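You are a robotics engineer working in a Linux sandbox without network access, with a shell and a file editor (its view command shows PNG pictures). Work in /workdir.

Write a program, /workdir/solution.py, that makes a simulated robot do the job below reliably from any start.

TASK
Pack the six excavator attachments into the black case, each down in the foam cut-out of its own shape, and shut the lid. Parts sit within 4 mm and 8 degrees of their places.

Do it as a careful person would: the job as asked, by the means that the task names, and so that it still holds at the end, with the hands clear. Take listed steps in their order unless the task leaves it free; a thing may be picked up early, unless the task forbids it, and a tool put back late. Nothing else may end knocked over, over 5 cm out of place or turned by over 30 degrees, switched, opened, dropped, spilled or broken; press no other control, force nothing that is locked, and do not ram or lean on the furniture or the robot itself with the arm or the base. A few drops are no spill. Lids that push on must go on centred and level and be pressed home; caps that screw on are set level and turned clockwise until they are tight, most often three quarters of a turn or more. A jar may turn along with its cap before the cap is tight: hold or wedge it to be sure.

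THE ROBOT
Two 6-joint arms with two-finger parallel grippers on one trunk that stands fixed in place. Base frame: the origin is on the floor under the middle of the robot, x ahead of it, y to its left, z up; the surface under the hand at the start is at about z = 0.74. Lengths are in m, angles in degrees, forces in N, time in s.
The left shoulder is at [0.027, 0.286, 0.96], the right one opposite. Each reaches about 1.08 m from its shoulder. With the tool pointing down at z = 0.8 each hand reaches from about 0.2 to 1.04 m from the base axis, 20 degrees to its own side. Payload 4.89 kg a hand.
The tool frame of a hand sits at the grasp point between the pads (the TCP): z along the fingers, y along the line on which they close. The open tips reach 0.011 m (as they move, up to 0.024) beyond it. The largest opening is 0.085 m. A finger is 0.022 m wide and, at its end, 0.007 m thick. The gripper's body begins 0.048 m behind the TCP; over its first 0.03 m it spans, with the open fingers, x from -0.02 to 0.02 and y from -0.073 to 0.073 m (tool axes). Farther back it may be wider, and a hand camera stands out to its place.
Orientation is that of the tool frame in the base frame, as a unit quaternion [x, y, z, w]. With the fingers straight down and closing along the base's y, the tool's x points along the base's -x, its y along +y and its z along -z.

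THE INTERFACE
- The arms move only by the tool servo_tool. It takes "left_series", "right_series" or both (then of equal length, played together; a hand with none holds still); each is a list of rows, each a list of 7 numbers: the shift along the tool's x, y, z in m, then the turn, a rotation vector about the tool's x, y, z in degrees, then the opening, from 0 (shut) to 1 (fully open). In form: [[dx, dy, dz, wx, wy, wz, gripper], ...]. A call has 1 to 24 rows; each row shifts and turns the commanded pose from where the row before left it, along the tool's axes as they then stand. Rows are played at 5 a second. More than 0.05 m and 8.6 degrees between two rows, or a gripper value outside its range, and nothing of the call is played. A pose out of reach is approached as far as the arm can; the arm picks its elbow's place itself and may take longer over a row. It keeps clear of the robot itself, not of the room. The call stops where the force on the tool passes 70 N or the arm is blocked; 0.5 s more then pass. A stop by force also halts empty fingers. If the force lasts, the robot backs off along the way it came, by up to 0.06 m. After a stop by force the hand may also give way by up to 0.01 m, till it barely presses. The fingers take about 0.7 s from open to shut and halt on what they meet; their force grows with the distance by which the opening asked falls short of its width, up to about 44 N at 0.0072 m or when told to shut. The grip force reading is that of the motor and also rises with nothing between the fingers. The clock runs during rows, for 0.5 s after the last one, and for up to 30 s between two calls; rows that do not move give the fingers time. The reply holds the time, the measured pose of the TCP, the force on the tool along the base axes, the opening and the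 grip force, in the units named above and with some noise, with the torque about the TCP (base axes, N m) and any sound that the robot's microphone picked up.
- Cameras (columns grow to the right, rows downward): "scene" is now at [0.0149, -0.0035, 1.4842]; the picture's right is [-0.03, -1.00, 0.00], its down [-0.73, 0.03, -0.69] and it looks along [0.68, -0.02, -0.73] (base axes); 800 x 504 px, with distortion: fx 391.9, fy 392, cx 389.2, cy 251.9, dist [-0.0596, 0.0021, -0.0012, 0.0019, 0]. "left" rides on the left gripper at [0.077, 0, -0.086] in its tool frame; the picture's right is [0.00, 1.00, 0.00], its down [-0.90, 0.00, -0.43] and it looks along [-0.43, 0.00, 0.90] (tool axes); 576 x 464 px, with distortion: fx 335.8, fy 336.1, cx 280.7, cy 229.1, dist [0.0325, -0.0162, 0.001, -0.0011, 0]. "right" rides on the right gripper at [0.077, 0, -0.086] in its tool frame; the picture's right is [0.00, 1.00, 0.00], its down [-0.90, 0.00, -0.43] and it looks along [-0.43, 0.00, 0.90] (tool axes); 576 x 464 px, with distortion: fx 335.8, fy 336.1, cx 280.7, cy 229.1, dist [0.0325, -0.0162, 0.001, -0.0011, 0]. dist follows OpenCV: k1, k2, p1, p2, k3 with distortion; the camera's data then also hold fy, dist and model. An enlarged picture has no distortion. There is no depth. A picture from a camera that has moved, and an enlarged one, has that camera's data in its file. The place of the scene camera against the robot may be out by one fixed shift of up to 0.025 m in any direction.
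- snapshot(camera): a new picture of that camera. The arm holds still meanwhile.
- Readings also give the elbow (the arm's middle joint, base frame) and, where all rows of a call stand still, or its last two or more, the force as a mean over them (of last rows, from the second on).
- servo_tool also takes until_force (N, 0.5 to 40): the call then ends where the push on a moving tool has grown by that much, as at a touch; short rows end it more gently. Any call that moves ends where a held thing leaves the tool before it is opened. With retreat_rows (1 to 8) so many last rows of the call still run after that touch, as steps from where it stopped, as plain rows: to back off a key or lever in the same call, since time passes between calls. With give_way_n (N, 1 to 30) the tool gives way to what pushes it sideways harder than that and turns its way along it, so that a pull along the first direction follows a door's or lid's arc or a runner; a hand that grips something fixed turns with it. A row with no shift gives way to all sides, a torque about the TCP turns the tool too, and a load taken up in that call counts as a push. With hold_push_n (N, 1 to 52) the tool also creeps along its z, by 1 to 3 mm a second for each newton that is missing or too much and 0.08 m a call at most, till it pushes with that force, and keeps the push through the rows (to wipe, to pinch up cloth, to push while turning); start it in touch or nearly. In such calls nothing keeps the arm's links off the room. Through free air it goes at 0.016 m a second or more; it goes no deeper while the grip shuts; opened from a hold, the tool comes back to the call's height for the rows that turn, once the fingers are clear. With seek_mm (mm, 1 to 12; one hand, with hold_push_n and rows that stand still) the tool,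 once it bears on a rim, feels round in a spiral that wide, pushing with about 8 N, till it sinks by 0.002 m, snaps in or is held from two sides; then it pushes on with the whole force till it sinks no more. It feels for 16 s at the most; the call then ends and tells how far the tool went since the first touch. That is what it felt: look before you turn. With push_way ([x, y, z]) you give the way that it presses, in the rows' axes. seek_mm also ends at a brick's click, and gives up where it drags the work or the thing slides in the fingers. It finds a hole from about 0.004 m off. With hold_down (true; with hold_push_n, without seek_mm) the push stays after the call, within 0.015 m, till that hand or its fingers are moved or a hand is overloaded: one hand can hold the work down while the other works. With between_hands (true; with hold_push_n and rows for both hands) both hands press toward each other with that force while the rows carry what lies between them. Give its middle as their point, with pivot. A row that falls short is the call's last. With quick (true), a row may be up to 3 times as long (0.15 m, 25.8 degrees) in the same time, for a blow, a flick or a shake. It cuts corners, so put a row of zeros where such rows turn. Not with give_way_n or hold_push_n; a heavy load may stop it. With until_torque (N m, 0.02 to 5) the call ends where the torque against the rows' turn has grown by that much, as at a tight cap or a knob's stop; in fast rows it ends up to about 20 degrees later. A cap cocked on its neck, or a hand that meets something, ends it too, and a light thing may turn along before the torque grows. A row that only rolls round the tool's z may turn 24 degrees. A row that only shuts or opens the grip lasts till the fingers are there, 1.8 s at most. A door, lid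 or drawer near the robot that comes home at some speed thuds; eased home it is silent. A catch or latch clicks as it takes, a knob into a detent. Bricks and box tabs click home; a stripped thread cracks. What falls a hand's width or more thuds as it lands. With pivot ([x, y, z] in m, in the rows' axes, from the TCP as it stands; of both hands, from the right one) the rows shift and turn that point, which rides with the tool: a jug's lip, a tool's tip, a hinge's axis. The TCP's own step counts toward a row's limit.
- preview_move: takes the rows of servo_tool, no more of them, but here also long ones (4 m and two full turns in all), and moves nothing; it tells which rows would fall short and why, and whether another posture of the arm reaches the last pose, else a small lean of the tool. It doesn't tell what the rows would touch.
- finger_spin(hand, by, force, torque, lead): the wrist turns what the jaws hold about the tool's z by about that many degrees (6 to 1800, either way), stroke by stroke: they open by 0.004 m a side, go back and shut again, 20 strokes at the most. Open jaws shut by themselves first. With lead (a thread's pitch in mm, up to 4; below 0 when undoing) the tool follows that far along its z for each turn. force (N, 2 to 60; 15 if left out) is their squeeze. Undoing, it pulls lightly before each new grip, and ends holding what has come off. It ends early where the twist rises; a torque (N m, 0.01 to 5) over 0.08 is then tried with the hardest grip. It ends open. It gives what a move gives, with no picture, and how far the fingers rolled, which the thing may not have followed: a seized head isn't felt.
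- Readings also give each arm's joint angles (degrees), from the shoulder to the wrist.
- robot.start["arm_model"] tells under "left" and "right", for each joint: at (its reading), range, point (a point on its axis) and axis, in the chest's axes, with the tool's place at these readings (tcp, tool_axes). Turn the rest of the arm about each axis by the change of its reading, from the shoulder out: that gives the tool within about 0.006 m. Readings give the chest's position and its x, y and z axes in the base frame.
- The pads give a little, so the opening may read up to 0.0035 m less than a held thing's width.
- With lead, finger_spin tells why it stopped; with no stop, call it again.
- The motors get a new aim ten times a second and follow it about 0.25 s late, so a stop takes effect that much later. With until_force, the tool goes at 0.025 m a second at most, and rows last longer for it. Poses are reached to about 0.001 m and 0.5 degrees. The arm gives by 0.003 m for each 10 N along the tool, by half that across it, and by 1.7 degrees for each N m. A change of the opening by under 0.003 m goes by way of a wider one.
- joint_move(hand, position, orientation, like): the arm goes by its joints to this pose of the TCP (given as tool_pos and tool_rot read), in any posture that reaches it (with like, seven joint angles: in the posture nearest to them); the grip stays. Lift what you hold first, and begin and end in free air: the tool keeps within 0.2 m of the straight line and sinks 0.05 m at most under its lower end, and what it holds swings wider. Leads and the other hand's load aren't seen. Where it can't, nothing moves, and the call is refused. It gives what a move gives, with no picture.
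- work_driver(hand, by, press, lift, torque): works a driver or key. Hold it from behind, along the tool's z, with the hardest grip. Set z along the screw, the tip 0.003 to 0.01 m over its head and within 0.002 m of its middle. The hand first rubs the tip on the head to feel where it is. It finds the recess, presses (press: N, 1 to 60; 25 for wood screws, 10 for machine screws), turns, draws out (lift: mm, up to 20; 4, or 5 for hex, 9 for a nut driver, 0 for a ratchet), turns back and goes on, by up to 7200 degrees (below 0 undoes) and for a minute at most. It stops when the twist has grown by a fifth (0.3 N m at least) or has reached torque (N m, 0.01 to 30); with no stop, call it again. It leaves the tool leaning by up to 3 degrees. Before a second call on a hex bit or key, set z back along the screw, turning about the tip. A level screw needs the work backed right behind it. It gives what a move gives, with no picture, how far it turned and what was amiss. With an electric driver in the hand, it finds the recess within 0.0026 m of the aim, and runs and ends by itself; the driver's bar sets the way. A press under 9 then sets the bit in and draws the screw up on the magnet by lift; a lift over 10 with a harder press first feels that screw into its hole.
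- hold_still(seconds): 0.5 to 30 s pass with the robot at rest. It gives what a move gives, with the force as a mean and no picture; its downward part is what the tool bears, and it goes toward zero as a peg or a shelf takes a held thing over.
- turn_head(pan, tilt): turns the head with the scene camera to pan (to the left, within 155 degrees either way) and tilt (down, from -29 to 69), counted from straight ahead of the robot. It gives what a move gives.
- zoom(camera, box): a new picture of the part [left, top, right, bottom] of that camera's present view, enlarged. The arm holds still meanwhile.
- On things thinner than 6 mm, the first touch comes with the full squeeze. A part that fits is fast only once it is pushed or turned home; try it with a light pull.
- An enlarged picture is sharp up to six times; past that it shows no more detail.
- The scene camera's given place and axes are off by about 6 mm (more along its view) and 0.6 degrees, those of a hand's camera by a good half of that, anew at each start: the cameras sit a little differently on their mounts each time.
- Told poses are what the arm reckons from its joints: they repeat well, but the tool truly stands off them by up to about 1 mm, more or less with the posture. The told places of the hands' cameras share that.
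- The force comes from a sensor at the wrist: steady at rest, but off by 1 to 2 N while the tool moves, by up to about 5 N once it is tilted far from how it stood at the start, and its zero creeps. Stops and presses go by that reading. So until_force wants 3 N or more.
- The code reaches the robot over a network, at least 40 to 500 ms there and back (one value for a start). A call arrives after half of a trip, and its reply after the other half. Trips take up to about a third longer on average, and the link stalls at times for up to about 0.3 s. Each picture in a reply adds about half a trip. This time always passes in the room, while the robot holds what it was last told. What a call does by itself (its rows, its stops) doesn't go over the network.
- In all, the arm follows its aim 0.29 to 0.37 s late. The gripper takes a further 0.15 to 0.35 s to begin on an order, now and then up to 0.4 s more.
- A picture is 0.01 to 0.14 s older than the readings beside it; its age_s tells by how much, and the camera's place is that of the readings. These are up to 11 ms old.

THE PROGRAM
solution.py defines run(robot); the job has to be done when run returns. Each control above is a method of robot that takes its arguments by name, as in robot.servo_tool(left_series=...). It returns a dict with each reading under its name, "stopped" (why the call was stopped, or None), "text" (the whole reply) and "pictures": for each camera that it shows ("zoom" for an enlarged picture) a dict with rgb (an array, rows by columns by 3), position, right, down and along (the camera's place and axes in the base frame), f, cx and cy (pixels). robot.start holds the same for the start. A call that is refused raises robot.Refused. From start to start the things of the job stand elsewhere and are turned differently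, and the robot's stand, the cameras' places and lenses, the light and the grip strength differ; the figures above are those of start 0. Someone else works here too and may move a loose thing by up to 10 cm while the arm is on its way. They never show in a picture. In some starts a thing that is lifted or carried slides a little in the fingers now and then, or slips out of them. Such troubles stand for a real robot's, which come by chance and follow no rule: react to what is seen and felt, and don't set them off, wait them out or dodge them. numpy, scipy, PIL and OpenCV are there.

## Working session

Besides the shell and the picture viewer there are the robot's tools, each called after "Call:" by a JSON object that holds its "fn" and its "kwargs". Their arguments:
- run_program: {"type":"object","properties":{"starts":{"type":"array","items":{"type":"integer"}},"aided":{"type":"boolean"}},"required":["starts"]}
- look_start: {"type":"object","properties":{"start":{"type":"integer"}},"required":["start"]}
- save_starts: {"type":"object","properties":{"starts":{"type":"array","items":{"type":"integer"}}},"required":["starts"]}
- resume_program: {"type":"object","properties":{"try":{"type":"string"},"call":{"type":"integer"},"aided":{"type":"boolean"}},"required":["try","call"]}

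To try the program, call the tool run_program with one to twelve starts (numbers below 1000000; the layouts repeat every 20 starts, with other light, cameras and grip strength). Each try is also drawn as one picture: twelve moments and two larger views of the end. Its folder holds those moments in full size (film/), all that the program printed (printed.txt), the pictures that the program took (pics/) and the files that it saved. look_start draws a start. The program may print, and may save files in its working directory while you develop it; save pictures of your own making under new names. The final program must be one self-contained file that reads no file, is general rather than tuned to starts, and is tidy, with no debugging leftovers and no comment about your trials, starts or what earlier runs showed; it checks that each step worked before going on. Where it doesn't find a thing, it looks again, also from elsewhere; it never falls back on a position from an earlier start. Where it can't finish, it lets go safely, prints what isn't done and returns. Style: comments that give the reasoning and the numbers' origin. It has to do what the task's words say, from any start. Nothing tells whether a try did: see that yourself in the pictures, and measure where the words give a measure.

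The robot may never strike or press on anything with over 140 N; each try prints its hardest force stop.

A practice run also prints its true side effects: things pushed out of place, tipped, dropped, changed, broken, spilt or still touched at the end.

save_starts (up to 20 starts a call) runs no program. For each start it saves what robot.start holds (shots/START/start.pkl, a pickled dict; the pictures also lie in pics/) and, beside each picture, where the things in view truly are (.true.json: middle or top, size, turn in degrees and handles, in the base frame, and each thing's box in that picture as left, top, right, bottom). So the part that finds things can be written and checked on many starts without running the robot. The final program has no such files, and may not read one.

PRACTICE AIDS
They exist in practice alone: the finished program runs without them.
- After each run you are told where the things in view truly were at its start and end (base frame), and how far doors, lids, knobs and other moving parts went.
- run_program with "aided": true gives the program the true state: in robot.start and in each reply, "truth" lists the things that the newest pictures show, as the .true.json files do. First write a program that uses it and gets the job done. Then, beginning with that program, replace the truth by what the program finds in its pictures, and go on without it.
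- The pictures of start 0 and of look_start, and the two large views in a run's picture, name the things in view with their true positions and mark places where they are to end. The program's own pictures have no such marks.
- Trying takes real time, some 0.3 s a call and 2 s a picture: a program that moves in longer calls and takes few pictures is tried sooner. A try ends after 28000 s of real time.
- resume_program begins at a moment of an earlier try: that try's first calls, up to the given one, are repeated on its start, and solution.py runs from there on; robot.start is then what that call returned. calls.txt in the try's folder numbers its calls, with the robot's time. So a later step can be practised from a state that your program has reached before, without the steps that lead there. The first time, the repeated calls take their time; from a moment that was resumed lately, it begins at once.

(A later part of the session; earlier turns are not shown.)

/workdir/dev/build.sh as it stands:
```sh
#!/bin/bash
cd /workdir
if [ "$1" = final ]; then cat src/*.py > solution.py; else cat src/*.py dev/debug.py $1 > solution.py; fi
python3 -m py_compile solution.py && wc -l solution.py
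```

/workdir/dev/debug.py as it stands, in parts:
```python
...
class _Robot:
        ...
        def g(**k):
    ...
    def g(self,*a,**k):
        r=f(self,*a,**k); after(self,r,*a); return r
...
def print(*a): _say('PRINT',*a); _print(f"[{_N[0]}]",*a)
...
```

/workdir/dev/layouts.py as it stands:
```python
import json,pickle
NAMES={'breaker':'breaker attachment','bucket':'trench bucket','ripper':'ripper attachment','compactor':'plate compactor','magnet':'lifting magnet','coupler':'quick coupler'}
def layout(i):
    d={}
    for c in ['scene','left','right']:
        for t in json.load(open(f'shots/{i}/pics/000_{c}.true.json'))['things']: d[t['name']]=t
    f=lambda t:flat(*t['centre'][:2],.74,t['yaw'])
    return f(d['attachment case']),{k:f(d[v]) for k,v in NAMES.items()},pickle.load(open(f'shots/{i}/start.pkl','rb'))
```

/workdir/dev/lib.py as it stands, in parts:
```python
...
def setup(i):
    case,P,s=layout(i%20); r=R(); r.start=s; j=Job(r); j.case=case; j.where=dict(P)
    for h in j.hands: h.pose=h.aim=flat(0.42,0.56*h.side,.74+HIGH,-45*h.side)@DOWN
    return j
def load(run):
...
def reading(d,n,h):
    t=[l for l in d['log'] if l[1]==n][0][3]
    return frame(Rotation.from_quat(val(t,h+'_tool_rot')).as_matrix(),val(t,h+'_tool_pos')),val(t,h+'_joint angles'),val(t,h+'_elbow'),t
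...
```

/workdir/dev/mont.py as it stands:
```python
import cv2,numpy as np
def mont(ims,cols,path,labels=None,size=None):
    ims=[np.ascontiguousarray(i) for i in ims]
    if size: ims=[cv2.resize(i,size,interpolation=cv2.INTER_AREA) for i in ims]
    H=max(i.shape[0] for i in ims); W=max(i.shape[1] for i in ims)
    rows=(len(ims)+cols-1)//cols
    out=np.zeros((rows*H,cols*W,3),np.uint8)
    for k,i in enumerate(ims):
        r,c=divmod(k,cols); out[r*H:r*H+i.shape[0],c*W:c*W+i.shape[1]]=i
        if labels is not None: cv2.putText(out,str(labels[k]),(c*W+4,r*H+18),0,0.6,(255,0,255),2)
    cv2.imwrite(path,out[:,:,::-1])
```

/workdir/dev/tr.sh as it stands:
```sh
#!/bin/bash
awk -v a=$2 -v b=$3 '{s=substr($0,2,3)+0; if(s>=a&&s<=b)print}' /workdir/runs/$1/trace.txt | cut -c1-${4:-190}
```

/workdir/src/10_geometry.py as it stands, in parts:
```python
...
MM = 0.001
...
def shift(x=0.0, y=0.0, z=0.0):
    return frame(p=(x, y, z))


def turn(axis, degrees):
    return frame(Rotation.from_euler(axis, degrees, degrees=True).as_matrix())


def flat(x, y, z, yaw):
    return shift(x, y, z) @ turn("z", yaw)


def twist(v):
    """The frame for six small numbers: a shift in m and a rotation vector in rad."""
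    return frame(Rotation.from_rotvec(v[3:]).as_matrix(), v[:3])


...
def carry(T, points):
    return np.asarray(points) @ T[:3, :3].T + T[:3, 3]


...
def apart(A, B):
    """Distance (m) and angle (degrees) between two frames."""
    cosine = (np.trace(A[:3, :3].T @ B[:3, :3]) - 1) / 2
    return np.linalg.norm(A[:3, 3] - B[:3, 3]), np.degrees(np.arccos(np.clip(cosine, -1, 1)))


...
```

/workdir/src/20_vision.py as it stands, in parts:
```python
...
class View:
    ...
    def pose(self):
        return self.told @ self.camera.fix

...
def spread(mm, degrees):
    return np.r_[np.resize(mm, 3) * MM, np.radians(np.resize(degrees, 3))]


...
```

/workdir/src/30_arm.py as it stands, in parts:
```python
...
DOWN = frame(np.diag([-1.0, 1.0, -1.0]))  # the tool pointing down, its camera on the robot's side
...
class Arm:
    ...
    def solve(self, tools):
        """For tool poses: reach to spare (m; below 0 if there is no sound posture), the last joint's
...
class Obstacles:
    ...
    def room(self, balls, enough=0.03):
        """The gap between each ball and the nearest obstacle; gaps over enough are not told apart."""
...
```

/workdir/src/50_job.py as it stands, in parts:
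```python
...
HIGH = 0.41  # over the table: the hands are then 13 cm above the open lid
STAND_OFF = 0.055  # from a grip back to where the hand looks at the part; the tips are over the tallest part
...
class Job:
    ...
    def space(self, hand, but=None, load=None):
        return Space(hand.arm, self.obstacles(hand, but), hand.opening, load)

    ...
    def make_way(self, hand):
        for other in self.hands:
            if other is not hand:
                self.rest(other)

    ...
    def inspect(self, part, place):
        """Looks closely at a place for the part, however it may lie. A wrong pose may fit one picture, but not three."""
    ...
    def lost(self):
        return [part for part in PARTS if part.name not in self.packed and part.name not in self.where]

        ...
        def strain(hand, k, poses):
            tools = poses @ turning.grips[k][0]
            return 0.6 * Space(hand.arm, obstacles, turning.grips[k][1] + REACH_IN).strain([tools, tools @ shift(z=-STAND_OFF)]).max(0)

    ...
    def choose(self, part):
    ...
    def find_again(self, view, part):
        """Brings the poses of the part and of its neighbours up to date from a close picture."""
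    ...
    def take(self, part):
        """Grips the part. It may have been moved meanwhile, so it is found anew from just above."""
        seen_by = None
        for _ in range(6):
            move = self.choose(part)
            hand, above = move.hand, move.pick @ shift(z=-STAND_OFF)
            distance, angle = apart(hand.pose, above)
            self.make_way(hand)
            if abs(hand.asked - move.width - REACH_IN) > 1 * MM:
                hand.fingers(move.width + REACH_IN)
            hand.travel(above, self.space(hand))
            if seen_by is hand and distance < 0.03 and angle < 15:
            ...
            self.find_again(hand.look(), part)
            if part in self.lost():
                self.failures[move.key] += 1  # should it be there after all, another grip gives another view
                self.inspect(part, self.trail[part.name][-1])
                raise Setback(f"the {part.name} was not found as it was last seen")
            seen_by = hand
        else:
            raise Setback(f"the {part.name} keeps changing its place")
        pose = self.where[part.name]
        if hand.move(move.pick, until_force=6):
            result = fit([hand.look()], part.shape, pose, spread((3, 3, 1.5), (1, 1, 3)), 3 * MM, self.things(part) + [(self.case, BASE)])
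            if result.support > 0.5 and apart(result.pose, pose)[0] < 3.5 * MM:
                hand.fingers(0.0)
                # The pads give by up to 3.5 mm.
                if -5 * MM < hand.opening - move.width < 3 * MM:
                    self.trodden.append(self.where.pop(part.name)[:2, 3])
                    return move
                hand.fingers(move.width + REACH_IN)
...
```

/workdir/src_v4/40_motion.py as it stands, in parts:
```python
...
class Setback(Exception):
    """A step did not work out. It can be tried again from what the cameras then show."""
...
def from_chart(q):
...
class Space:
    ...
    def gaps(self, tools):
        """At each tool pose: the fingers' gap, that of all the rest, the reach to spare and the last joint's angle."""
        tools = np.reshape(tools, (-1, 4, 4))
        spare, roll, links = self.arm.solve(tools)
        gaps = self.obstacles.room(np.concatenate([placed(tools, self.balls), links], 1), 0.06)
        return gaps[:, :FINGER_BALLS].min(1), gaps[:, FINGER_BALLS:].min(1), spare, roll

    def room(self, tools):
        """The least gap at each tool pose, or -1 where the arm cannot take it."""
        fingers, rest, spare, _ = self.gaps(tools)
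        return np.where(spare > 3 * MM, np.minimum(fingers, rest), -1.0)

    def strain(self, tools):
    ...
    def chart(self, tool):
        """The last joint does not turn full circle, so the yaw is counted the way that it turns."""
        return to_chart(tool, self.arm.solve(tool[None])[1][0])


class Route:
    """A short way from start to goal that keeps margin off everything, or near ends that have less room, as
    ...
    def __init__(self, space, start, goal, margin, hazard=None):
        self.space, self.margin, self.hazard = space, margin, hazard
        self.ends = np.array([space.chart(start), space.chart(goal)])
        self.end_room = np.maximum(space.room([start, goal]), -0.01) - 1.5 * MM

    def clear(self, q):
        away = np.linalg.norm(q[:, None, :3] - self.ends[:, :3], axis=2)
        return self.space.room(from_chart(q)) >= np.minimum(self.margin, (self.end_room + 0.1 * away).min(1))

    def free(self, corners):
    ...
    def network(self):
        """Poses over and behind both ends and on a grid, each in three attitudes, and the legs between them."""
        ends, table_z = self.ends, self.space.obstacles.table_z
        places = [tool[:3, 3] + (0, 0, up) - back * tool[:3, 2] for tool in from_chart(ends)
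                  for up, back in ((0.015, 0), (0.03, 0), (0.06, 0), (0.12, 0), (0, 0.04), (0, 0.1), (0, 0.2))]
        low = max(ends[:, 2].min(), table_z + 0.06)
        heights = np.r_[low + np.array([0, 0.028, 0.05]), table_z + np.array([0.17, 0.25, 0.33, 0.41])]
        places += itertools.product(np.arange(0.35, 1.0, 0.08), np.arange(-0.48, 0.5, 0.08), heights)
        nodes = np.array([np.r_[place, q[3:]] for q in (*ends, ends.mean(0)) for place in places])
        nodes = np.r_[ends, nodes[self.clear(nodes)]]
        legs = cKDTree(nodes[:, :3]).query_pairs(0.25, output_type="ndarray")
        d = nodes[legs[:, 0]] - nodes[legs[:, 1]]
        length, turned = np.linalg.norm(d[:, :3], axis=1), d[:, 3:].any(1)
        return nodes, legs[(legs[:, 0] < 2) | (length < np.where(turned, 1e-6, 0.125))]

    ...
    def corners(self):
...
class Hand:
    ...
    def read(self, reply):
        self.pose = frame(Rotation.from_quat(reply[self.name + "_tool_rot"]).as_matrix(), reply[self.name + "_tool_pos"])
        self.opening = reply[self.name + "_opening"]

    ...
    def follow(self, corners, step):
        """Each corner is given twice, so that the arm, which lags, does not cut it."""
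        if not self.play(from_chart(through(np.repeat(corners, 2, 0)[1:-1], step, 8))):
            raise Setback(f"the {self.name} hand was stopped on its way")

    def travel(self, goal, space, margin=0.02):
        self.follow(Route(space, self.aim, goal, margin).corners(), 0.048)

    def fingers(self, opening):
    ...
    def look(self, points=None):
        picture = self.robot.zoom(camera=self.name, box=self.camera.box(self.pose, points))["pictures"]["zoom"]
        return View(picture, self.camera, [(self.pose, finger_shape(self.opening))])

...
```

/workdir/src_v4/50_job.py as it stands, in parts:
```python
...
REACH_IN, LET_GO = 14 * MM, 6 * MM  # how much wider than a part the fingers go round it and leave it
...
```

```bash
cd /workdir && cat dev/lib.py && sed -n 1,60p dev/b1.py
```

```text
import glob,time,pickle,re,json,sys
for f in sorted(glob.glob('src/*.py'))+['dev/layouts.py','dev/mont.py']: exec(open(f).read())
class R: pass
def setup(i):
    case,P,s=layout(i%20); r=R(); r.start=s; j=Job(r); j.case=case; j.where=dict(P)
    for h in j.hands: h.pose=h.aim=flat(0.42,0.56*h.side,.74+HIGH,-45*h.side)@DOWN
    return j
def load(run):
    d=pickle.load(open(f'runs/{run}/views.pkl','rb')); last={}; n=Counter()
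    for v in d['views']:
        if 'hands' not in v and v['cam']=='scene':
            n0=[l[1] for l in d['log'] if l[1]<=v['call']][-1]; v['hands']=[reading(d,n0,h)[0] for h in HANDS]
        if 'wood' in v: continue
        if v['cam'] in last: v['wood']=last[v['cam']]
        n[v['cam']]+=1
        if n[v['cam']]<=4: c=mkview(v).camera; last[v['cam']]=v['wood']=(c.wood,c.wood_count)
    return d
def val(text,key): return np.array(json.loads(re.search(re.escape(key)+r': (\[.*\])',text).group(1)))
def reading(d,n,h):
    t=[l for l in d['log'] if l[1]==n][0][3]
    return frame(Rotation.from_quat(val(t,h+'_tool_rot')).as_matrix(),val(t,h+'_tool_pos')),val(t,h+'_joint angles'),val(t,h+'_elbow'),t
def mkview(v,cams=None):
    pic=dict(v['pic'],rgb=cv2.imdecode(v['png'],1)); c=Camera(v['cam'],pic); c.fix=v['fix']
    if 'wood' in v: c.wood,c.wood_count=v['wood']
    return View(pic,c,[(v['tool'],finger_shape(v['opening']))] if v['tool'] is not None else [(T,GRIPPER) for T in v.get('hands',[])])
def overlay(view,items,im=None):
    im=view.rgb.copy() if im is None else im
    for pose,shape,col in items:
        pts=visible_edges(view.pose[:3,3],shape,pose,view.own)[0]
        px,ok=view.pixels(carry(inv(view.pose)@pose,pts))
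        for p in px[ok]: cv2.circle(im,tuple(np.round(p).astype(int)),1,col,-1) if im.shape[1]>700 else im.__setitem__((int(round(p[1])),int(round(p[0]))),col)
    return im
PART={p.name:p for p in PARTS}
exec(open('dev/lib.py').read())
np.set_printoptions(precision=2,suppress=True,linewidth=200,floatmode='fixed',sign=' ')
def rests(part):
    A=sides(2000); e=landings(part.shape,-A[:,2,:3]); out=[]
    if part.name=='magnet': e=np.c_[np.hypot(e[:,0],e[:,1]),0*e[:,0],e[:,2]]
    if part.name=='compactor': e=np.c_[np.abs(e[:,:2]),e[:,2]]
    left=np.ones(len(e),bool)
    while left.sum()>5:
        n=((e[left]@e[left].T)>.995).sum(1); d=e[left][n.argmax()]; m=left&(e@d>.99); left&=~m
        if m.sum()>8: out.append((unit(e[m].mean(0)),m.mean()))
    return out
def lying(part,d,x,y,yaw):
    T=frame(Rotation.align_vectors([(0,0,-1)],[d])[0].as_matrix()); T=turn('z',yaw)@T
    return shift(x,y,.74-carry(T,part.shape.corners)[:,2].min())@T
if __name__=='__main__':
  rng=np.random.default_rng(int(sys.argv[1]))
  for part in ([PART[n] for n in sys.argv[2:]] or PARTS[int(sys.argv[1])%2::2]):
    t=time.time(); G=Turning(part); print(part.name,len(G.grips),round(time.time()-t,1),'s')
    for d,share in rests(part):
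        if d[2]<-.99: continue
        for rep in range(2):
            i=rng.integers(20); j=setup(i); j.trodden=[T[:2,3] for T in j.where.values()]; j.where[part.name]=lying(part,d,*j.where[part.name][:2,3],rng.uniform(0,360)); out=''; t=time.time()
            for step in range(5):
                try: m=j.choose(part)
                except Setback as e: out+=' NONE'; break
                T=m.place@m.held; e=landings(part.shape,-T[None,2,:3])[0]; fall=np.degrees(np.arccos(np.clip(-e@T[2,:3],-1,1)))
                out+=f" | {m.hand.name[0]} c{m.cost:.0f} w{m.width*1000:.0f} lean {180-tilt_of(m.pick):.0f}>{180-tilt_of(m.place):.0f} sl {np.degrees(np.arcsin(abs(m.place[2,1]))):.0f} fall {fall:.0f} {e}"
                if e[2]<-.99: break
                j.failures[m.key]+=.5
                Rr=frame(Rotation.align_vectors([(0,0,-1)],[T[:3,:3]@e])[0].as_matrix()); N=Rr@frame(T[:3,:3]); j.where[part.name]=shift(*T[:2,3],.74-carry(N,part.shape.corners)[:,2].min())@N
            print(f"  {d} {share:.2f} L{i:2d}{out}  {time.time()-t:.0f}s",flush=True)
```

```bash
cd /workdir && cat > dev/c1.py <<'EOF'
exec(open('dev/lib.py').read())
np.set_printoptions(precision=3,suppress=True,linewidth=200)
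d=load('020_start0'); v=d['views'][141]
j=setup(0); j.case=v['case']; j.where=dict(v['where']); j.packed=dict(v['packed']); j.table_z=j.case[2,3]
for h,T in zip(j.hands,v['hands']): h.pose=h.aim=T; h.opening=.064
h=j.hands[1]
for w in (True,False):
    if not w: j.where.pop('coupler',None)
    sp=j.space(h); print(list(j.where),sp.gaps([h.pose]), sp.room([h.pose]), sp.chart(h.pose))
    for T in [shift(z=.02)@h.pose,shift(z=.06)@h.pose,shift(z=.12)@h.pose,h.pose@shift(z=-.04),h.pose@shift(z=-.1)]: print(sp.gaps([T]))
print(reading(d,521,'right')[1])
EOF
python3 dev/c1.py
```

```text
['coupler'] (array([0.026]), array([0.039]), array([0.53]), array([-159.127])) [0.026] [   0.588   -0.296    0.796 -161.957  -22.602   58.261]
(array([0.043]), array([0.059]), array([0.538]), array([-159.127]))
(array([0.06]), array([0.06]), array([0.55]), array([-159.127]))
(array([0.06]), array([0.06]), array([0.556]), array([-159.127]))
(array([0.044]), array([0.058]), array([-1.]), array([-151.428]))
(array([0.06]), array([0.06]), array([-1.]), array([-134.39]))
[] (array([0.026]), array([0.039]), array([0.53]), array([-159.127])) [0.026] [   0.588   -0.296    0.796 -161.957  -22.602   58.261]
(array([0.046]), array([0.059]), array([0.538]), array([-159.127]))
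(array([0.06]), array([0.06]), array([0.55]), array([-159.127]))
(array([0.06]), array([0.06]), array([0.556]), array([-159.127]))
(array([0.044]), array([0.058]), array([-1.]), array([-151.428]))
(array([0.06]), array([0.06]), array([-1.]), array([-134.39]))
[-23.7  51.    0.  139.2 231.4  37.9 159.1]
```

```bash
cd /workdir && cp -r src src_v5 && cat > dev/c2.py <<'EOF'
exec(open('dev/lib.py').read())
np.set_printoptions(precision=3,suppress=True,linewidth=200)
rng=np.random.default_rng(int(sys.argv[1])); n=bad=0; t=time.time(); kinds=Counter()
while n<int(sys.argv[2]):
    j=setup(rng.integers(20)); h=j.hands[rng.integers(2)]; h.opening=.064; sp=j.space(h)
    for _ in range(3000):
        T=flat(rng.uniform(.45,.95),rng.uniform(-.5,.5),.74+rng.uniform(.03,.09),rng.uniform(-180,180))@turn('x',rng.uniform(0,68))@turn('z',rng.uniform(-180,180))@DOWN
        if not np.isfinite(sp.strain(T)): continue
        P=np.array([T@twist(rng.normal(size=6)*spread(3,2)) for _ in range(6)]); s=h.arm.solve(P)[0]
        if (s<0).any(): break
    else: continue
    for S,k in ((T,'sound'),(P[s.argmin()],'unsound')):
        if min(sp.gaps(S)[0][0],sp.gaps(S)[1][0])<0: continue
        n+=1; kinds[k]+=1
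        try: Route(sp,S,flat(0.42,0.56*h.side,.74+HIGH,-45*h.side)@DOWN,.03).corners()
        except Setback: bad+=1; kinds[k+' bad']+=1; print(k,h.name,sp.chart(S),[round(float(g[0]),3) for g in sp.gaps(S)],flush=True)
print(n,bad,kinds,round(time.time()-t))
EOF
python3 dev/c2.py 0 40 | tail -30
```

```text
unsound right [  0.687   0.242   0.824 -42.433  -4.182   5.605] [0.031, 0.06, -0.011, -79.067]
40 1 Counter({'sound': 20, 'unsound': 20, 'unsound bad': 1}) 7
```

```bash
cd /workdir && python3 dev/c2.py 1 500 | tail -30
```

```text
unsound right [ 0.541  0.387  0.821 87.515  2.243 -3.901] [0.035, 0.06, -0.009, 37.532]
unsound left [  0.865   0.246   0.814 206.377  47.232 -45.445] [0.03, 0.042, -1.0, 170.975]
unsound left [  0.762   0.424   0.789 183.051   7.965 -47.149] [0.024, 0.037, -1.0, 171.106]
unsound left [   0.824    0.365    0.82  -135.358  -16.389   58.213] [0.053, 0.008, -1.0, -143.366]
unsound left [  0.807   0.307   0.812 156.251  66.261 -11.963] [0.027, 0.026, -1.0, 119.644]
unsound right [  0.587   0.111   0.795 -37.725  55.398  36.483] [0.012, 0.016, -1.0, -79.539]
sound right [   0.795    0.088    0.808 -111.222   -7.022   -0.844] [0.019, 0.013, 0.007, -135.803]
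unsound left [  0.462   0.271   0.817 131.883 -50.27  -20.886] [0.033, 0.044, -1.0, 162.958]
unsound right [  0.908  -0.431   0.795  90.562  -2.294 -61.309] [0.036, 0.012, -1.0, 132.372]
unsound right [  0.886  -0.254   0.817  17.574 -56.246  14.231] [0.033, 0.039, -1.0, -8.488]
unsound right [  0.874  -0.479   0.811 -70.318   9.387  63.258] [0.048, 0.058, -0.01, -21.375]
unsound left [   0.64     0.112    0.797 -141.339  -24.487   51.506] [0.025, 0.018, -1.0, -101.022]
unsound right [  0.645  -0.35    0.792 -35.584 -16.386  65.357] [0.027, 0.024, -1.0, -18.32]
unsound left [  0.934   0.178   0.807 -16.411 -26.655   5.451] [0.032, 0.06, -0.017, -18.607]
unsound right [  0.459  -0.067   0.812 143.695  -8.619  57.805] [0.048, 0.06, -1.0, 106.029]
unsound left [  0.786   0.25    0.811  48.687 -60.516  13.61 ] [0.027, 0.03, -1.0, 54.598]
unsound right [   0.564   -0.036    0.828 -130.729  -37.372   41.282] [0.021, 0.038, -1.0, -139.49]
unsound left [  0.722   0.474   0.812 219.042  34.183 -45.672] [0.035, 0.052, -1.0, 172.758]
unsound left [   0.605    0.198    0.775 -109.177   17.983  -54.195] [0.006, 0.005, -1.0, -131.431]
unsound right [   0.752   -0.393    0.782 -147.493  -12.787   56.978] [0.016, 0.032, -1.0, -135.485]
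unsound right [   0.92    -0.29     0.813 -150.979  -14.597   -8.694] [0.044, 0.06, -0.01, -147.451]
unsound left [   0.48     0.071    0.79  -187.075  -31.771   48.787] [0.014, 0.031, -1.0, -154.408]
unsound right [ 0.481  0.42   0.815 87.559 -3.366 -0.738] [0.055, 0.037, -0.01, 31.757]
unsound right [  0.458  -0.387   0.806 -97.992   9.368 -54.87 ] [0.042, 0.037, -1.0, -120.298]
unsound left [  0.662  -0.135   0.823  60.332   7.089 -61.426] [0.035, 0.005, -1.0, 126.609]
unsound right [  0.607  -0.482   0.824 -49.459  56.442  -6.057] [0.041, 0.047, -1.0, -15.122]
500 26 Counter({'sound': 258, 'unsound': 242, 'unsound bad': 25, 'sound bad': 1}) 104
```

```bash
cd /workdir && python3 - <<'EOF'
s=open('src/40_motion.py').read()
s=s.replace('''    def room(self, tools):
        """The least gap at each tool pose, or -1 where the arm cannot take it."""
        fingers, rest, spare, _ = self.gaps(tools)
        return np.where(spare > 3 * MM, np.minimum(fingers, rest), -1.0)
''','''    def room(self, tools, excused=False):
        """The least gap at each tool pose, or -1 where the arm cannot take it soundly, unless that is excused."""
        fingers, rest, spare, _ = self.gaps(tools)
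        return np.where((spare > 3 * MM) | excused, np.minimum(fingers, rest), -1.0)
''')
s=s.replace('''        self.end_room = np.maximum(space.room([start, goal]), -0.01) - 1.5 * MM

    def clear(self, q):
        away = np.linalg.norm(q[:, None, :3] - self.ends[:, :3], axis=2)
        return self.space.room(from_chart(q)) >= np.minimum(self.margin, (self.end_room + 0.1 * away).min(1))
''','''        self.end_room = np.maximum(space.room([start, goal], True), -0.01) - 1.5 * MM
        self.unsound = space.room(start)[0] == -1

    def clear(self, q):
        away = np.linalg.norm(q[:, None, :3] - self.ends[:, :3], axis=2)
        # A hand that has got just past the sound postures has to be let out of there.
        excused = self.unsound & (away[:, 0] < 0.04) & (np.linalg.norm(q[:, 3:] - self.ends[0, 3:], axis=1) < 15)
        return self.space.room(from_chart(q), excused) >= np.minimum(self.margin, (self.end_room + 0.1 * away).min(1))
''')
s=s.replace('''        """Poses over and behind both ends and on a grid, each in three attitudes, and the legs between them."""''','''        """Poses over and behind both ends and on a grid, each in a few attitudes, and the legs between them.
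        A tool that leans far may have to stand up before it can turn."""''')
s=s.replace('''        nodes = np.array([np.r_[place, q[3:]] for q in (*ends, ends.mean(0)) for place in places])
''','''        attitudes = [*ends[:, 3:], ends[:, 3:].mean(0), *((q[3], 0, 0) for q in ends if np.hypot(*q[4:]) > 35)]
        nodes = np.array([np.r_[place, attitude] for attitude in attitudes for place in places])
''')
open('src/40_motion.py','w').write(s)
s=open('src/50_job.py').read()
old=s[s.index('        seen_by = None\n'):s.index('        pose = self.where[part.name]\n        if hand.move(move.pick')]
new='''        seen_by, steady = None, False
        for _ in range(6):
            move = self.choose(part)
            hand, above, known = move.hand, move.pick @ shift(z=-STAND_OFF), self.where[part.name]
            distance, angle = apart(hand.pose, above)
            self.make_way(hand)
            if abs(hand.asked - move.width - REACH_IN) > 1 * MM:
                hand.fingers(move.width + REACH_IN)
            hand.travel(above, self.space(hand))
            if steady or (seen_by is hand and distance < 0.03 and angle < 15):
                break
            self.find_again(hand.look(), part)
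            if part in self.lost():
                self.failures[move.key] += 1  # should it be there after all, another grip gives another view
                self.inspect(part, self.trail[part.name][-1])
                raise Setback(f"the {part.name} was not found as it was last seen")
            # Two close looks that agree are enough, even if the choice between like grips still wavers.
            seen_by, steady = hand, seen_by is not None and same(part, known, self.where[part.name])
        else:
            raise Setback(f"the {part.name} keeps changing its place")
'''
new=new.replace("seen_by, steady = hand, seen_by is not None and same(part, known, self.where[part.name])","change = carry(known, part.shape.corners) - carry(self.where[part.name], part.shape.corners)\n            seen_by, steady = hand, seen_by is not None and np.abs(change).max() < 3 * MM")
s=s.replace(old,new)
open('src/50_job.py','w').write(s)
EOF
python3 dev/c2.py 1 500 | tail -30; cat >> dev/c1.py <<'EOF'
print(Route(j.space(h),h.pose,flat(0.42,0.56*h.side,.74+HIGH,-45*h.side)@DOWN,.03).corners())
EOF
python3 dev/c1.py | tail -8
```

```text
sound right [   0.795    0.088    0.808 -111.222   -7.022   -0.844] [0.019, 0.013, 0.007, -135.803]
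500 1 Counter({'sound': 258, 'unsound': 242, 'sound bad': 1}) 64
(array([0.06]), array([0.06]), array([0.55]), array([-159.127]))
(array([0.06]), array([0.06]), array([0.556]), array([-159.127]))
(array([0.044]), array([0.058]), array([-1.]), array([-151.428]))
(array([0.06]), array([0.06]), array([-1.]), array([-134.39]))
[-23.7  51.    0.  139.2 231.4  37.9 159.1]
[[   0.588   -0.296    0.796 -161.957  -22.602   58.261]
 [   0.51    -0.4      0.99  -161.957    0.       0.   ]
 [   0.42    -0.56     1.15    45.       0.       0.   ]]
```

```bash
cd /workdir && python3 - <<'EOF'
s=open('src/40_motion.py').read()
s=s.replace('''        self.follow(Route(space, self.aim, goal, margin).corners(), 0.048)
''','''        try:
            corners = Route(space, self.aim, goal, margin).corners()
        except Setback:  # it may have come here through a narrower gap
            corners = Route(space, self.aim, goal, 0.01).corners()
        self.follow(corners, 0.048)
''')
open('src/40_motion.py','w').write(s)
s=open('dev/c2.py').read()
s=s.replace("@DOWN,.03).corners()","@DOWN,.01).corners()")
open('dev/c2.py','w').write(s)
EOF
python3 dev/c2.py 1 500 | tail -30; cat dev/inject.py
```

```text
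500 0 Counter({'sound': 258, 'unsound': 242}) 61


# drops some parts in mid carry
_RNG=[None]; _LEFT=[3]; _DONE=Counter(); _PART=[None]
_bring=Job.bring; _follow=Hand.follow
def bring(self,hand,part,held,goal):
    _PART[0]=part,held
    try: return _bring(self,hand,part,held,goal)
    finally: _PART[0]=None
Job.bring=bring
def follow(hand,corners,step):
    job=_JOB[0]
    if _PART[0] is None: return _follow(hand,corners,step)
    part,held=_PART[0]
    if _RNG[0] is None: _RNG[0]=np.random.default_rng(int(job.case[0,3]*1e8))
    rng=_RNG[0]; q=through(np.repeat(corners,2,0)[1:-1],step,8); w=job.hazard(job.ground(),q[:,:3])
    if _LEFT[0] and not _DONE[part.name] and rng.random()<(.95 if w.max()>8 else .45):
        T=from_chart(q); k=rng.choice(len(T),p=w/w.sum()); o=hand.opening+.012; a=max(0,k-2)
        if a: hand.play(T[:a])
        if hand.holding():
            _LEFT[0]-=1; _DONE[part.name]+=1; R=T[a:k+2]
            hand.play(R,[o]*len(R)); hand.move(shift(z=.03)@hand.aim); hand.fingers(0.); hand.look(); job.head_view(); t=_TRUTH.get(_NAMES[part.name])
            print('DROP',part.name,'haz',round(w[k]),np.round(carry(inv(job.case),(T[k]@held)[:3,3])*1000),'->',t and (np.round(carry(inv(job.case),t['centre'])*1000).tolist(),'tilt',t['tilt']))
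        raise Setback('stopped')
    return _follow(hand,corners,step)
Hand.follow=follow
```

```bash
cd /workdir && dev/build.sh
```

```text
1947 solution.py
```

Call:
{"fn": "run_program", "kwargs": {"starts": [200,201,203,204,205,206]}}

```text
start 200: the program ran to its end; ended at 424 s after 162 calls; force stops 0; side effects: none; picture: runs/021_start200/film.png
truly, at the start (base frame, m): attachment case middle [0.805, -0.058, 0.756], turned 0.0 degrees; breaker attachment middle [0.778, 0.246, 0.756], turned 75.0 degrees; trench bucket middle [0.799, -0.251, 0.757], turned 126.0 degrees; ripper attachment middle [0.56, -0.097, 0.756], turned 175.0 degrees; plate compactor middle [0.654, -0.376, 0.763], turned 134.0 degrees; lifting magnet middle [0.679, 0.134, 0.762], turned 49.0 degrees; quick coupler middle [0.562, 0.28, 0.756], turned 0.0 degrees; attachment case lid middle [0.805, 0.098, 0.874], turned to 100.0 degrees (shut 0.0, open 100.0)
truly, at the end (base frame, m): attachment case middle [0.805, -0.058, 0.756], turned 0.0 degrees; breaker attachment middle [0.745, -0.006, 0.768], turned 0.0 degrees; trench bucket middle [0.886, -0.009, 0.769], turned 0.0 degrees; ripper attachment middle [0.709, -0.097, 0.768], turned 90.0 degrees; lifting magnet middle [0.845, -0.113, 0.774], turned 100.0 degrees; quick coupler middle [0.918, -0.105, 0.768], turned 89.0 degrees; blue elbow middle [0.565, 0.614, 0.766], turned -90.0 degrees; relief valve middle [0.57, 0.656, 0.767], turned -90.0 degrees; pressure gauge middle [0.57, 0.702, 0.766], turned -90.0 degrees; electric cross screwdriver middle [0.759, 0.698, 0.899], turned -90.0 degrees; fitting block middle [0.57, 0.68, 0.751], turned -90.0 degrees; cross screwdriver middle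 [0.76, 0.614, 0.841], turned -90.0 degrees; red elbow middle [0.565, 0.746, 0.766], turned -90.0 degrees
truly, parts that move: attachment case lid turns from 0 (shut) to 100 (open) degrees: 100 at the start, -0 to 100 on the way, -0 at the end; way bar (green end pushed in: it drives in; red: o slides from -5 (shut) to 5 (open) mm: 5 at the start, 5 to 5 on the way, 5 at the end
[162] All six parts are packed and the lid is shut.
real 721 cpu 77

start 201: the program ran to its end; ended at 368 s after 155 calls; force stops 0; side effects: none; picture: runs/021_start201/film.png
truly, at the start (base frame, m): attachment case middle [0.825, -0.111, 0.756], turned 72.0 degrees; breaker attachment middle [0.843, 0.172, 0.756], turned -138.0 degrees; trench bucket middle [0.795, -0.383, 0.757], turned 121.0 degrees; ripper attachment middle [0.633, -0.405, 0.756], turned 12.0 degrees; plate compactor middle [0.916, -0.471, 0.763], turned -34.0 degrees; lifting magnet middle [0.615, 0.056, 0.762], turned -145.0 degrees; quick coupler middle [0.688, 0.159, 0.756], turned 82.0 degrees; attachment case lid middle [0.677, -0.064, 0.874], turned to 100.0 degrees (shut 0.0, open 100.0)
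truly, at the end (base frame, m): attachment case middle [0.825, -0.111, 0.756], turned 72.0 degrees; breaker attachment middle [0.843, 0.172, 0.756], turned -138.0 degrees; trench bucket middle [0.803, -0.02, 0.769], turned 72.0 degrees; ripper attachment middle [0.834, -0.214, 0.768], turned 163.0 degrees; plate compactor middle [0.86, -0.15, 0.775], turned -18.0 degrees; lifting magnet middle [0.891, -0.09, 0.774], turned -131.0 degrees; quick coupler middle [0.905, -0.016, 0.768], turned 163.0 degrees; relief valve middle [0.62, 0.556, 0.767], turned -90.0 degrees; pressure gauge middle [0.62, 0.602, 0.766], turned -90.0 degrees; blue elbow middle [0.615, 0.514, 0.766], turned -90.0 degrees; red elbow middle [0.615, 0.646, 0.766], turned -90.0 degrees; fitting block middle [0.62, 0.58, 0.751], turned -90.0 degrees
truly, parts that move: attachment case lid turns from 0 (shut) to 100 (open) degrees: 100 at the start, 100 to 100 on the way, 100 at the end; way bar (green end pushed in: it drives in; red: o slides from -5 (shut) to 5 (open) mm: 5 at the start, 5 to 5 on the way, 5 at the end
[42] Setback: no hand has room to take the breaker to its place
[45] Setback: no hand has room to take the breaker to its place
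[136] Setback: no hand has room to take the breaker to its place
[139] Setback: no hand has room to take the breaker to its place
[142] Setback: no hand has room to take the breaker to its place
[145] Setback: no hand has room to take the breaker to its place
[148] Setback: no hand has room to take the breaker to its place
[151] Setback: no hand has room to take the breaker to its place
[154] Setback: the tries are used up
[155] Not done: the breaker is not packed; the lid is not shut.
real 648 cpu 98

start 203: the program ran to its end; ended at 336 s after 146 calls; force stops 0; side effects: none; picture: runs/021_start203/film.png
truly, at the start (base frame, m): attachment case middle [0.655, 0.03, 0.756], turned -59.0 degrees; breaker attachment middle [0.583, 0.345, 0.756], turned 56.0 degrees; trench bucket middle [0.451, -0.335, 0.757], turned -92.0 degrees; ripper attachment middle [0.722, -0.249, 0.756], turned 75.0 degrees; plate compactor middle [0.55, -0.218, 0.763], turned 60.0 degrees; lifting magnet middle [0.475, 0.327, 0.762], turned -101.0 degrees; quick coupler middle [0.52, 0.488, 0.756], turned 54.0 degrees; attachment case lid middle [0.788, 0.109, 0.874], turned to 100.0 degrees (shut 0.0, open 100.0); box of copper seals middle [1.023, 0.413, 0.773], turned -88.0 degrees; cross screwdriver middle [0.66, 0.664, 0.841], turned -90.0 degrees
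truly, at the end (base frame, m): attachment case middle [0.655, 0.03, 0.756], turned -59.0 degrees; breaker attachment middle [0.669, 0.108, 0.768], turned -59.0 degrees; cross screwdriver middle [0.66, 0.664, 0.841], turned -90.0 degrees; electric cross screwdriver middle [0.659, 0.748, 0.899], turned -90.0 degrees; blue elbow middle [0.465, 0.664, 0.766], turned -90.0 degrees; relief valve middle [0.47, 0.706, 0.767], turned -90.0 degrees; way bar (green end pushed in: it drives in; red: o middle [0.654, 0.748, 0.848], slid to 0.005 (shut -0.005, open 0.005); pressure gauge middle [0.47, 0.752, 0.766], turned -90.0 degrees; fitting block middle [0.47, 0.73, 0.751], turned -90.0 degrees
truly, parts that move: attachment case lid turns from 0 (shut) to 100 (open) degrees: 100 at the start, -0 to 100 on the way, -0 at the end; way bar (green end pushed in: it drives in; red: o slides from -5 (shut) to 5 (open) mm: 5 at the start, 5 to 5 on the way, 5 at the end
[146] All six parts are packed and the lid is shut.
real 567 cpu 57

start 204: the program ran to its end; ended at 494 s after 170 calls; force stops 0; side effects: none; picture: runs/021_start204/film.png
truly, at the start (base frame, m): attachment case middle [0.758, -0.147, 0.756], turned 12.0 degrees; breaker attachment middle [0.617, 0.18, 0.756], turned -95.0 degrees; trench bucket middle [0.727, -0.418, 0.757], turned -102.0 degrees; ripper attachment middle [0.529, -0.286, 0.756], turned -102.0 degrees; plate compactor middle [0.504, -0.472, 0.763], turned -121.0 degrees; lifting magnet middle [0.491, 0.185, 0.762], turned -37.0 degrees; quick coupler middle [0.71, 0.117, 0.756], turned 2.0 degrees; attachment case lid middle [0.725, 0.005, 0.874], turned to 100.0 degrees (shut 0.0, open 100.0)
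truly, at the end (base frame, m): attachment case middle [0.758, -0.147, 0.756], turned 12.0 degrees; breaker attachment middle [0.689, -0.109, 0.768], turned 12.0 degrees; trench bucket middle [0.826, -0.082, 0.769], turned 12.0 degrees; ripper attachment middle [0.674, -0.206, 0.768], turned 102.0 degrees; lifting magnet middle [0.81, -0.192, 0.774], turned -54.0 degrees; quick coupler middle [0.88, -0.17, 0.768], turned 102.0 degrees; electric cross screwdriver middle [0.709, 0.598, 0.899], turned -90.0 degrees; relief valve middle [0.52, 0.556, 0.767], turned -90.0 degrees; pressure gauge middle [0.52, 0.602, 0.766], turned -90.0 degrees; blue elbow middle [0.515, 0.514, 0.766], turned -90.0 degrees; red elbow middle [0.515, 0.646, 0.766], turned -90.0 degrees; cross screwdriver middle [0.71, 0.514, 0.841], turned -90.0 degrees; fitting block middle [0.52, 0.58, 0.751], turned -90.0 degrees; way bar (green end pushed in: it drives in; red: o middle [0.704, 0.598, 0.848], slid to 0.005 (shut -0.005, open 0.005); screw block middle [0.6, 0.61, 0.749], turned -90.0 degrees
truly, parts that move: attachment case lid turns from 0 (shut) to 100 (open) degrees: 100 at the start, -0 to 100 on the way, -0 at the end; way bar (green end pushed in: it drives in; red: o slides from -5 (shut) to 5 (open) mm: 5 at the start, 5 to 5 on the way, 5 at the end; electric cross screwdriver shaft turns from 0 (shut) to 360 (open) degrees: 0 at the start, 0 to 0 on the way, 0 at the end
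[116] Setback: the coupler slipped out
[170] All six parts are packed and the lid is shut.
real 823 cpu 90

start 205: the program ran to its end; ended at 427 s after 176 calls; force stops 0; side effects: none; picture: runs/021_start205/film.png
truly, at the start (base frame, m): attachment case middle [0.786, 0.117, 0.756], turned -80.0 degrees; breaker attachment middle [0.612, 0.331, 0.756], turned 3.0 degrees; trench bucket middle [0.57, -0.24, 0.757], turned 73.0 degrees; ripper attachment middle [0.733, -0.196, 0.756], turned 36.0 degrees; plate compactor middle [0.672, -0.332, 0.763], turned -129.0 degrees; lifting magnet middle [0.585, -0.033, 0.762], turned -25.0 degrees; quick coupler middle [0.711, 0.441, 0.756], turned -51.0 degrees
truly, at the end (base frame, m): attachment case middle [0.786, 0.117, 0.756], turned -80.0 degrees; breaker attachment middle [0.827, 0.185, 0.768], turned -80.0 degrees; ripper attachment middle [0.733, 0.204, 0.768], turned 10.0 degrees; lifting magnet middle [0.74, 0.069, 0.774], turned -15.0 degrees; quick coupler middle [0.76, -0.003, 0.768], turned 10.0 degrees; blue elbow middle [0.565, 0.664, 0.766], turned -90.0 degrees; relief valve middle [0.57, 0.706, 0.767], turned -90.0 degrees
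truly, parts that move: attachment case lid turns from 0 (shut) to 100 (open) degrees: 100 at the start, -0 to 100 on the way, -0 at the end; way bar (green end pushed in: it drives in; red: o slides from -5 (shut) to 5 (open) mm: 5 at the start, 5 to 5 on the way, 5 at the end; electric cross screwdriver shaft turns from 0 (shut) to 360 (open) degrees: 0 at the start, 0 to 0 on the way, 0 at the end
[67] Setback: the bucket slipped out
[82] Setback: the bucket slipped out
[176] All six parts are packed and the lid is shut.
real 713 cpu 73

start 206: the program ran to its end; ended at 375 s after 147 calls; force stops 0; side effects: none; picture: runs/021_start206/film.png
truly, at the start (base frame, m): attachment case middle [0.699, -0.108, 0.756], turned -90.0 degrees; breaker attachment middle [0.71, 0.116, 0.756], turned 167.0 degrees; trench bucket middle [0.886, -0.372, 0.757], turned 97.0 degrees; ripper attachment middle [0.639, -0.36, 0.756], turned 109.0 degrees; plate compactor middle [0.689, -0.484, 0.763], turned 136.0 degrees; lifting magnet middle [0.705, 0.21, 0.762], turned 28.0 degrees; quick coupler middle [0.669, 0.346, 0.756], turned 24.0 degrees; attachment case lid middle [0.854, -0.11, 0.874], turned to 100.0 degrees (shut 0.0, open 100.0)
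truly, at the end (base frame, m): attachment case middle [0.699, -0.108, 0.756], turned -90.0 degrees; breaker attachment middle [0.751, -0.048, 0.768], turned -90.0 degrees; lifting magnet middle [0.644, -0.148, 0.774], turned -1.0 degrees; quick coupler middle [0.651, -0.223, 0.768], turned -1.0 degrees; relief valve middle [0.62, 0.556, 0.767], turned -90.0 degrees; pressure gauge middle [0.62, 0.602, 0.766], turned -90.0 degrees; blue elbow middle [0.615, 0.514, 0.766], turned -90.0 degrees; red elbow middle [0.615, 0.646, 0.766], turned -90.0 degrees; fitting block middle [0.62, 0.58, 0.751], turned -90.0 degrees
truly, parts that move: attachment case lid turns from 0 (shut) to 100 (open) degrees: 100 at the start, -0 to 100 on the way, -0 at the end; way bar (green end pushed in: it drives in; red: o slides from -5 (shut) to 5 (open) mm: 5 at the start, 5 to 5 on the way, 5 at the end
[147] All six parts are packed and the lid is shut.
real 637 cpu 72
```

```bash
cd /workdir && dev/tr.sh 021_start201 0 50 260 | grep -v "servo" | tail -42
```

```text
[ 31   78.3] view 10 right
[ 31   78.3]   fit take compactor sup 0.88 n 815 (917.0 -471.3 739.9 yaw 146.5 tilt 0.2) moved [0.2 0.2 -0.3 -0.2 -0.5 0.2]
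[ 32   80.6]   ROUTE n 5 cost 0.9 top 831
[ 35   89.8] view 11 right
[ 35   89.8]   hold change [-0.7 0.2 0.1 -0.0 0.2 -0.1] n 1 sup 0.81
[ 35   89.8]   follow [-0.3 -0.1 -0.1 -0.0 -0.0 -0.0] n 1 sup 0.8
[ 37   91.3] view 12 right
[ 37   91.3]   hold change [-0.0 -0.3 -0.2 -0.0 -0.4 -0.0] n 1 sup 0.84
[ 37   91.3]   follow [-0.5 -0.3 -0.1 -0.0 -0.0 0.0] n 1 sup 0.81
[ 39   97.1] INSERTED compactor tool z 796.5 nominal 796.3
[ 42  100.6] view 13 right
[ 42  100.6]   follow [-0.3 -0.2 -0.1 -0.0 -0.0 0.0] n 1 sup 0.81
[ 42  100.6]   fit seated compactor sup 0.89 n 667 (860.7 -149.7 752.9 yaw 162.5 tilt 0.2) moved [0.6 -0.5 0.8 0.3 -0.0 -0.1]
[ 42  100.6]   fit seated compactor sup 0.89 n 665 (861.0 -149.7 752.2 yaw 162.5 tilt 0.0) moved [0.3 -0.6 0.1 0.0 0.0 -0.0]
[ 42  100.6] SEATED compactor [0.3 -0.6 0.1 0.0 0.0 -0.0] None goal (861.0 -150.1 752.2 yaw 162.6 tilt 0.0)
[ 42  100.6] PRINT Setback: no hand has room to take the breaker to its place
[ 44  106.6] view 14 right
[ 44  106.6]   fit best_fit foam sup 0.85 n 1562 (826.2 -111.1 739.9 yaw 72.6 tilt 0.0) moved [-0.6 -2.3 -0.1 0.0 -0.0 -0.0]
[ 44  106.6]   fit best_fit foam sup 0.11 n 1494 (736.3 -146.1 735.7 yaw 85.9 tilt 1.0) moved [2.4 4.1 -4.3 0.8 0.6 1.3]
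[ 44  106.6]   fit best_fit foam sup 0.12 n 1283 (827.0 -206.1 741.1 yaw 116.7 tilt 0.7) moved [2.6 -1.1 1.1 -0.2 -0.6 0.1]
[ 44  106.6]   follow [-0.3 -0.1 -0.1 0.0 -0.0 -0.0] n 4 sup 0.85
[ 44  106.6]   fit seated compactor sup 0.85 n 748 (862.2 -150.0 753.9 yaw 162.5 tilt 0.9) moved [-1.0 -0.7 1.7 -0.2 0.9 -0.0]
[ 44  106.6]   fit seated compactor sup 0.88 n 736 (861.4 -149.9 752.2 yaw 162.6 tilt 0.0) moved [-0.2 -0.6 0.0 0.0 0.0 0.0]
[ 44  106.6] SEATED compactor [-0.2 -0.6 0.0 0.0 0.0 0.0] None goal (861.0 -150.1 752.2 yaw 162.6 tilt 0.0)
[ 44  106.6]   fit seated breaker sup 0.25 n 672 (760.0 -151.9 752.9 yaw 75.6 tilt 1.9) moved [1.1 -1.1 0.8 0.2 1.9 3.0]
[ 44  106.6] SEATED breaker False None goal (758.6 -152.3 752.2 yaw 72.6 tilt 0.0)
[ 45  106.6] view 15 scene
[ 45  106.6]   sight 15 breaker (875.9 183.4 740.2 yaw -138.4 tilt 0.5) 1.24/0.79 None
[ 45  106.6] PRINT Setback: no hand has room to take the breaker to its place
[ 47  110.7] view 16 right
[ 47  110.7]   fit best_fit foam sup 0.86 n 1562 (826.2 -111.2 740.0 yaw 72.6 tilt 0.0) moved [-0.6 -2.3 -0.0 -0.0 -0.0 -0.0]
[ 47  110.7]   fit best_fit foam sup 0.10 n 1496 (735.1 -146.2 734.2 yaw 85.5 tilt 1.1) moved [2.1 5.3 -5.8 1.1 0.3 0.9]
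[ 47  110.7]   fit best_fit foam sup 0.12 n 1278 (826.8 -206.9 740.7 yaw 117.2 tilt 0.3) moved [1.9 -0.5 0.7 -0.0 -0.3 0.6]
[ 47  110.7]   follow [-0.3 -0.1 -0.0 -0.0 0.0 -0.0] n 4 sup 0.86
[ 47  110.7]   fit seated compactor sup 0.85 n 748 (862.2 -150.0 754.0 yaw 162.6 tilt 0.9) moved [-1.0 -0.7 1.8 -0.1 0.9 -0.0]
[ 47  110.7]   fit seated compactor sup 0.87 n 736 (861.4 -149.9 752.2 yaw 162.6 tilt 0.0) moved [-0.3 -0.6 0.0 0.0 0.0 0.1]
[ 47  110.7] SEATED compactor [-0.3 -0.6 0.0 0.0 0.0 0.1] None goal (861.0 -150.1 752.2 yaw 162.6 tilt 0.0)
[ 47  110.7]   fit seated breaker sup 0.27 n 694 (760.0 -151.7 752.9 yaw 75.3 tilt 1.5) moved [1.3 -1.1 0.8 0.4 1.4 2.7]
[ 47  110.7] SEATED breaker False None goal (758.6 -152.3 752.2 yaw 72.6 tilt 0.0)
[ 48  110.7] view 17 scene
[ 48  110.7]   sight 17 breaker (876.2 183.6 740.2 yaw -138.6 tilt 0.5) 1.23/0.77 None
[ 48  110.7] CHOOSE bucket ('right', 1, 6.0, '(812.3 -391.2 784.0 yaw -106.9 tilt 9.8)', '(808.1 -37.4 796.1 yaw -155.1 tilt 10.0)', False)
```

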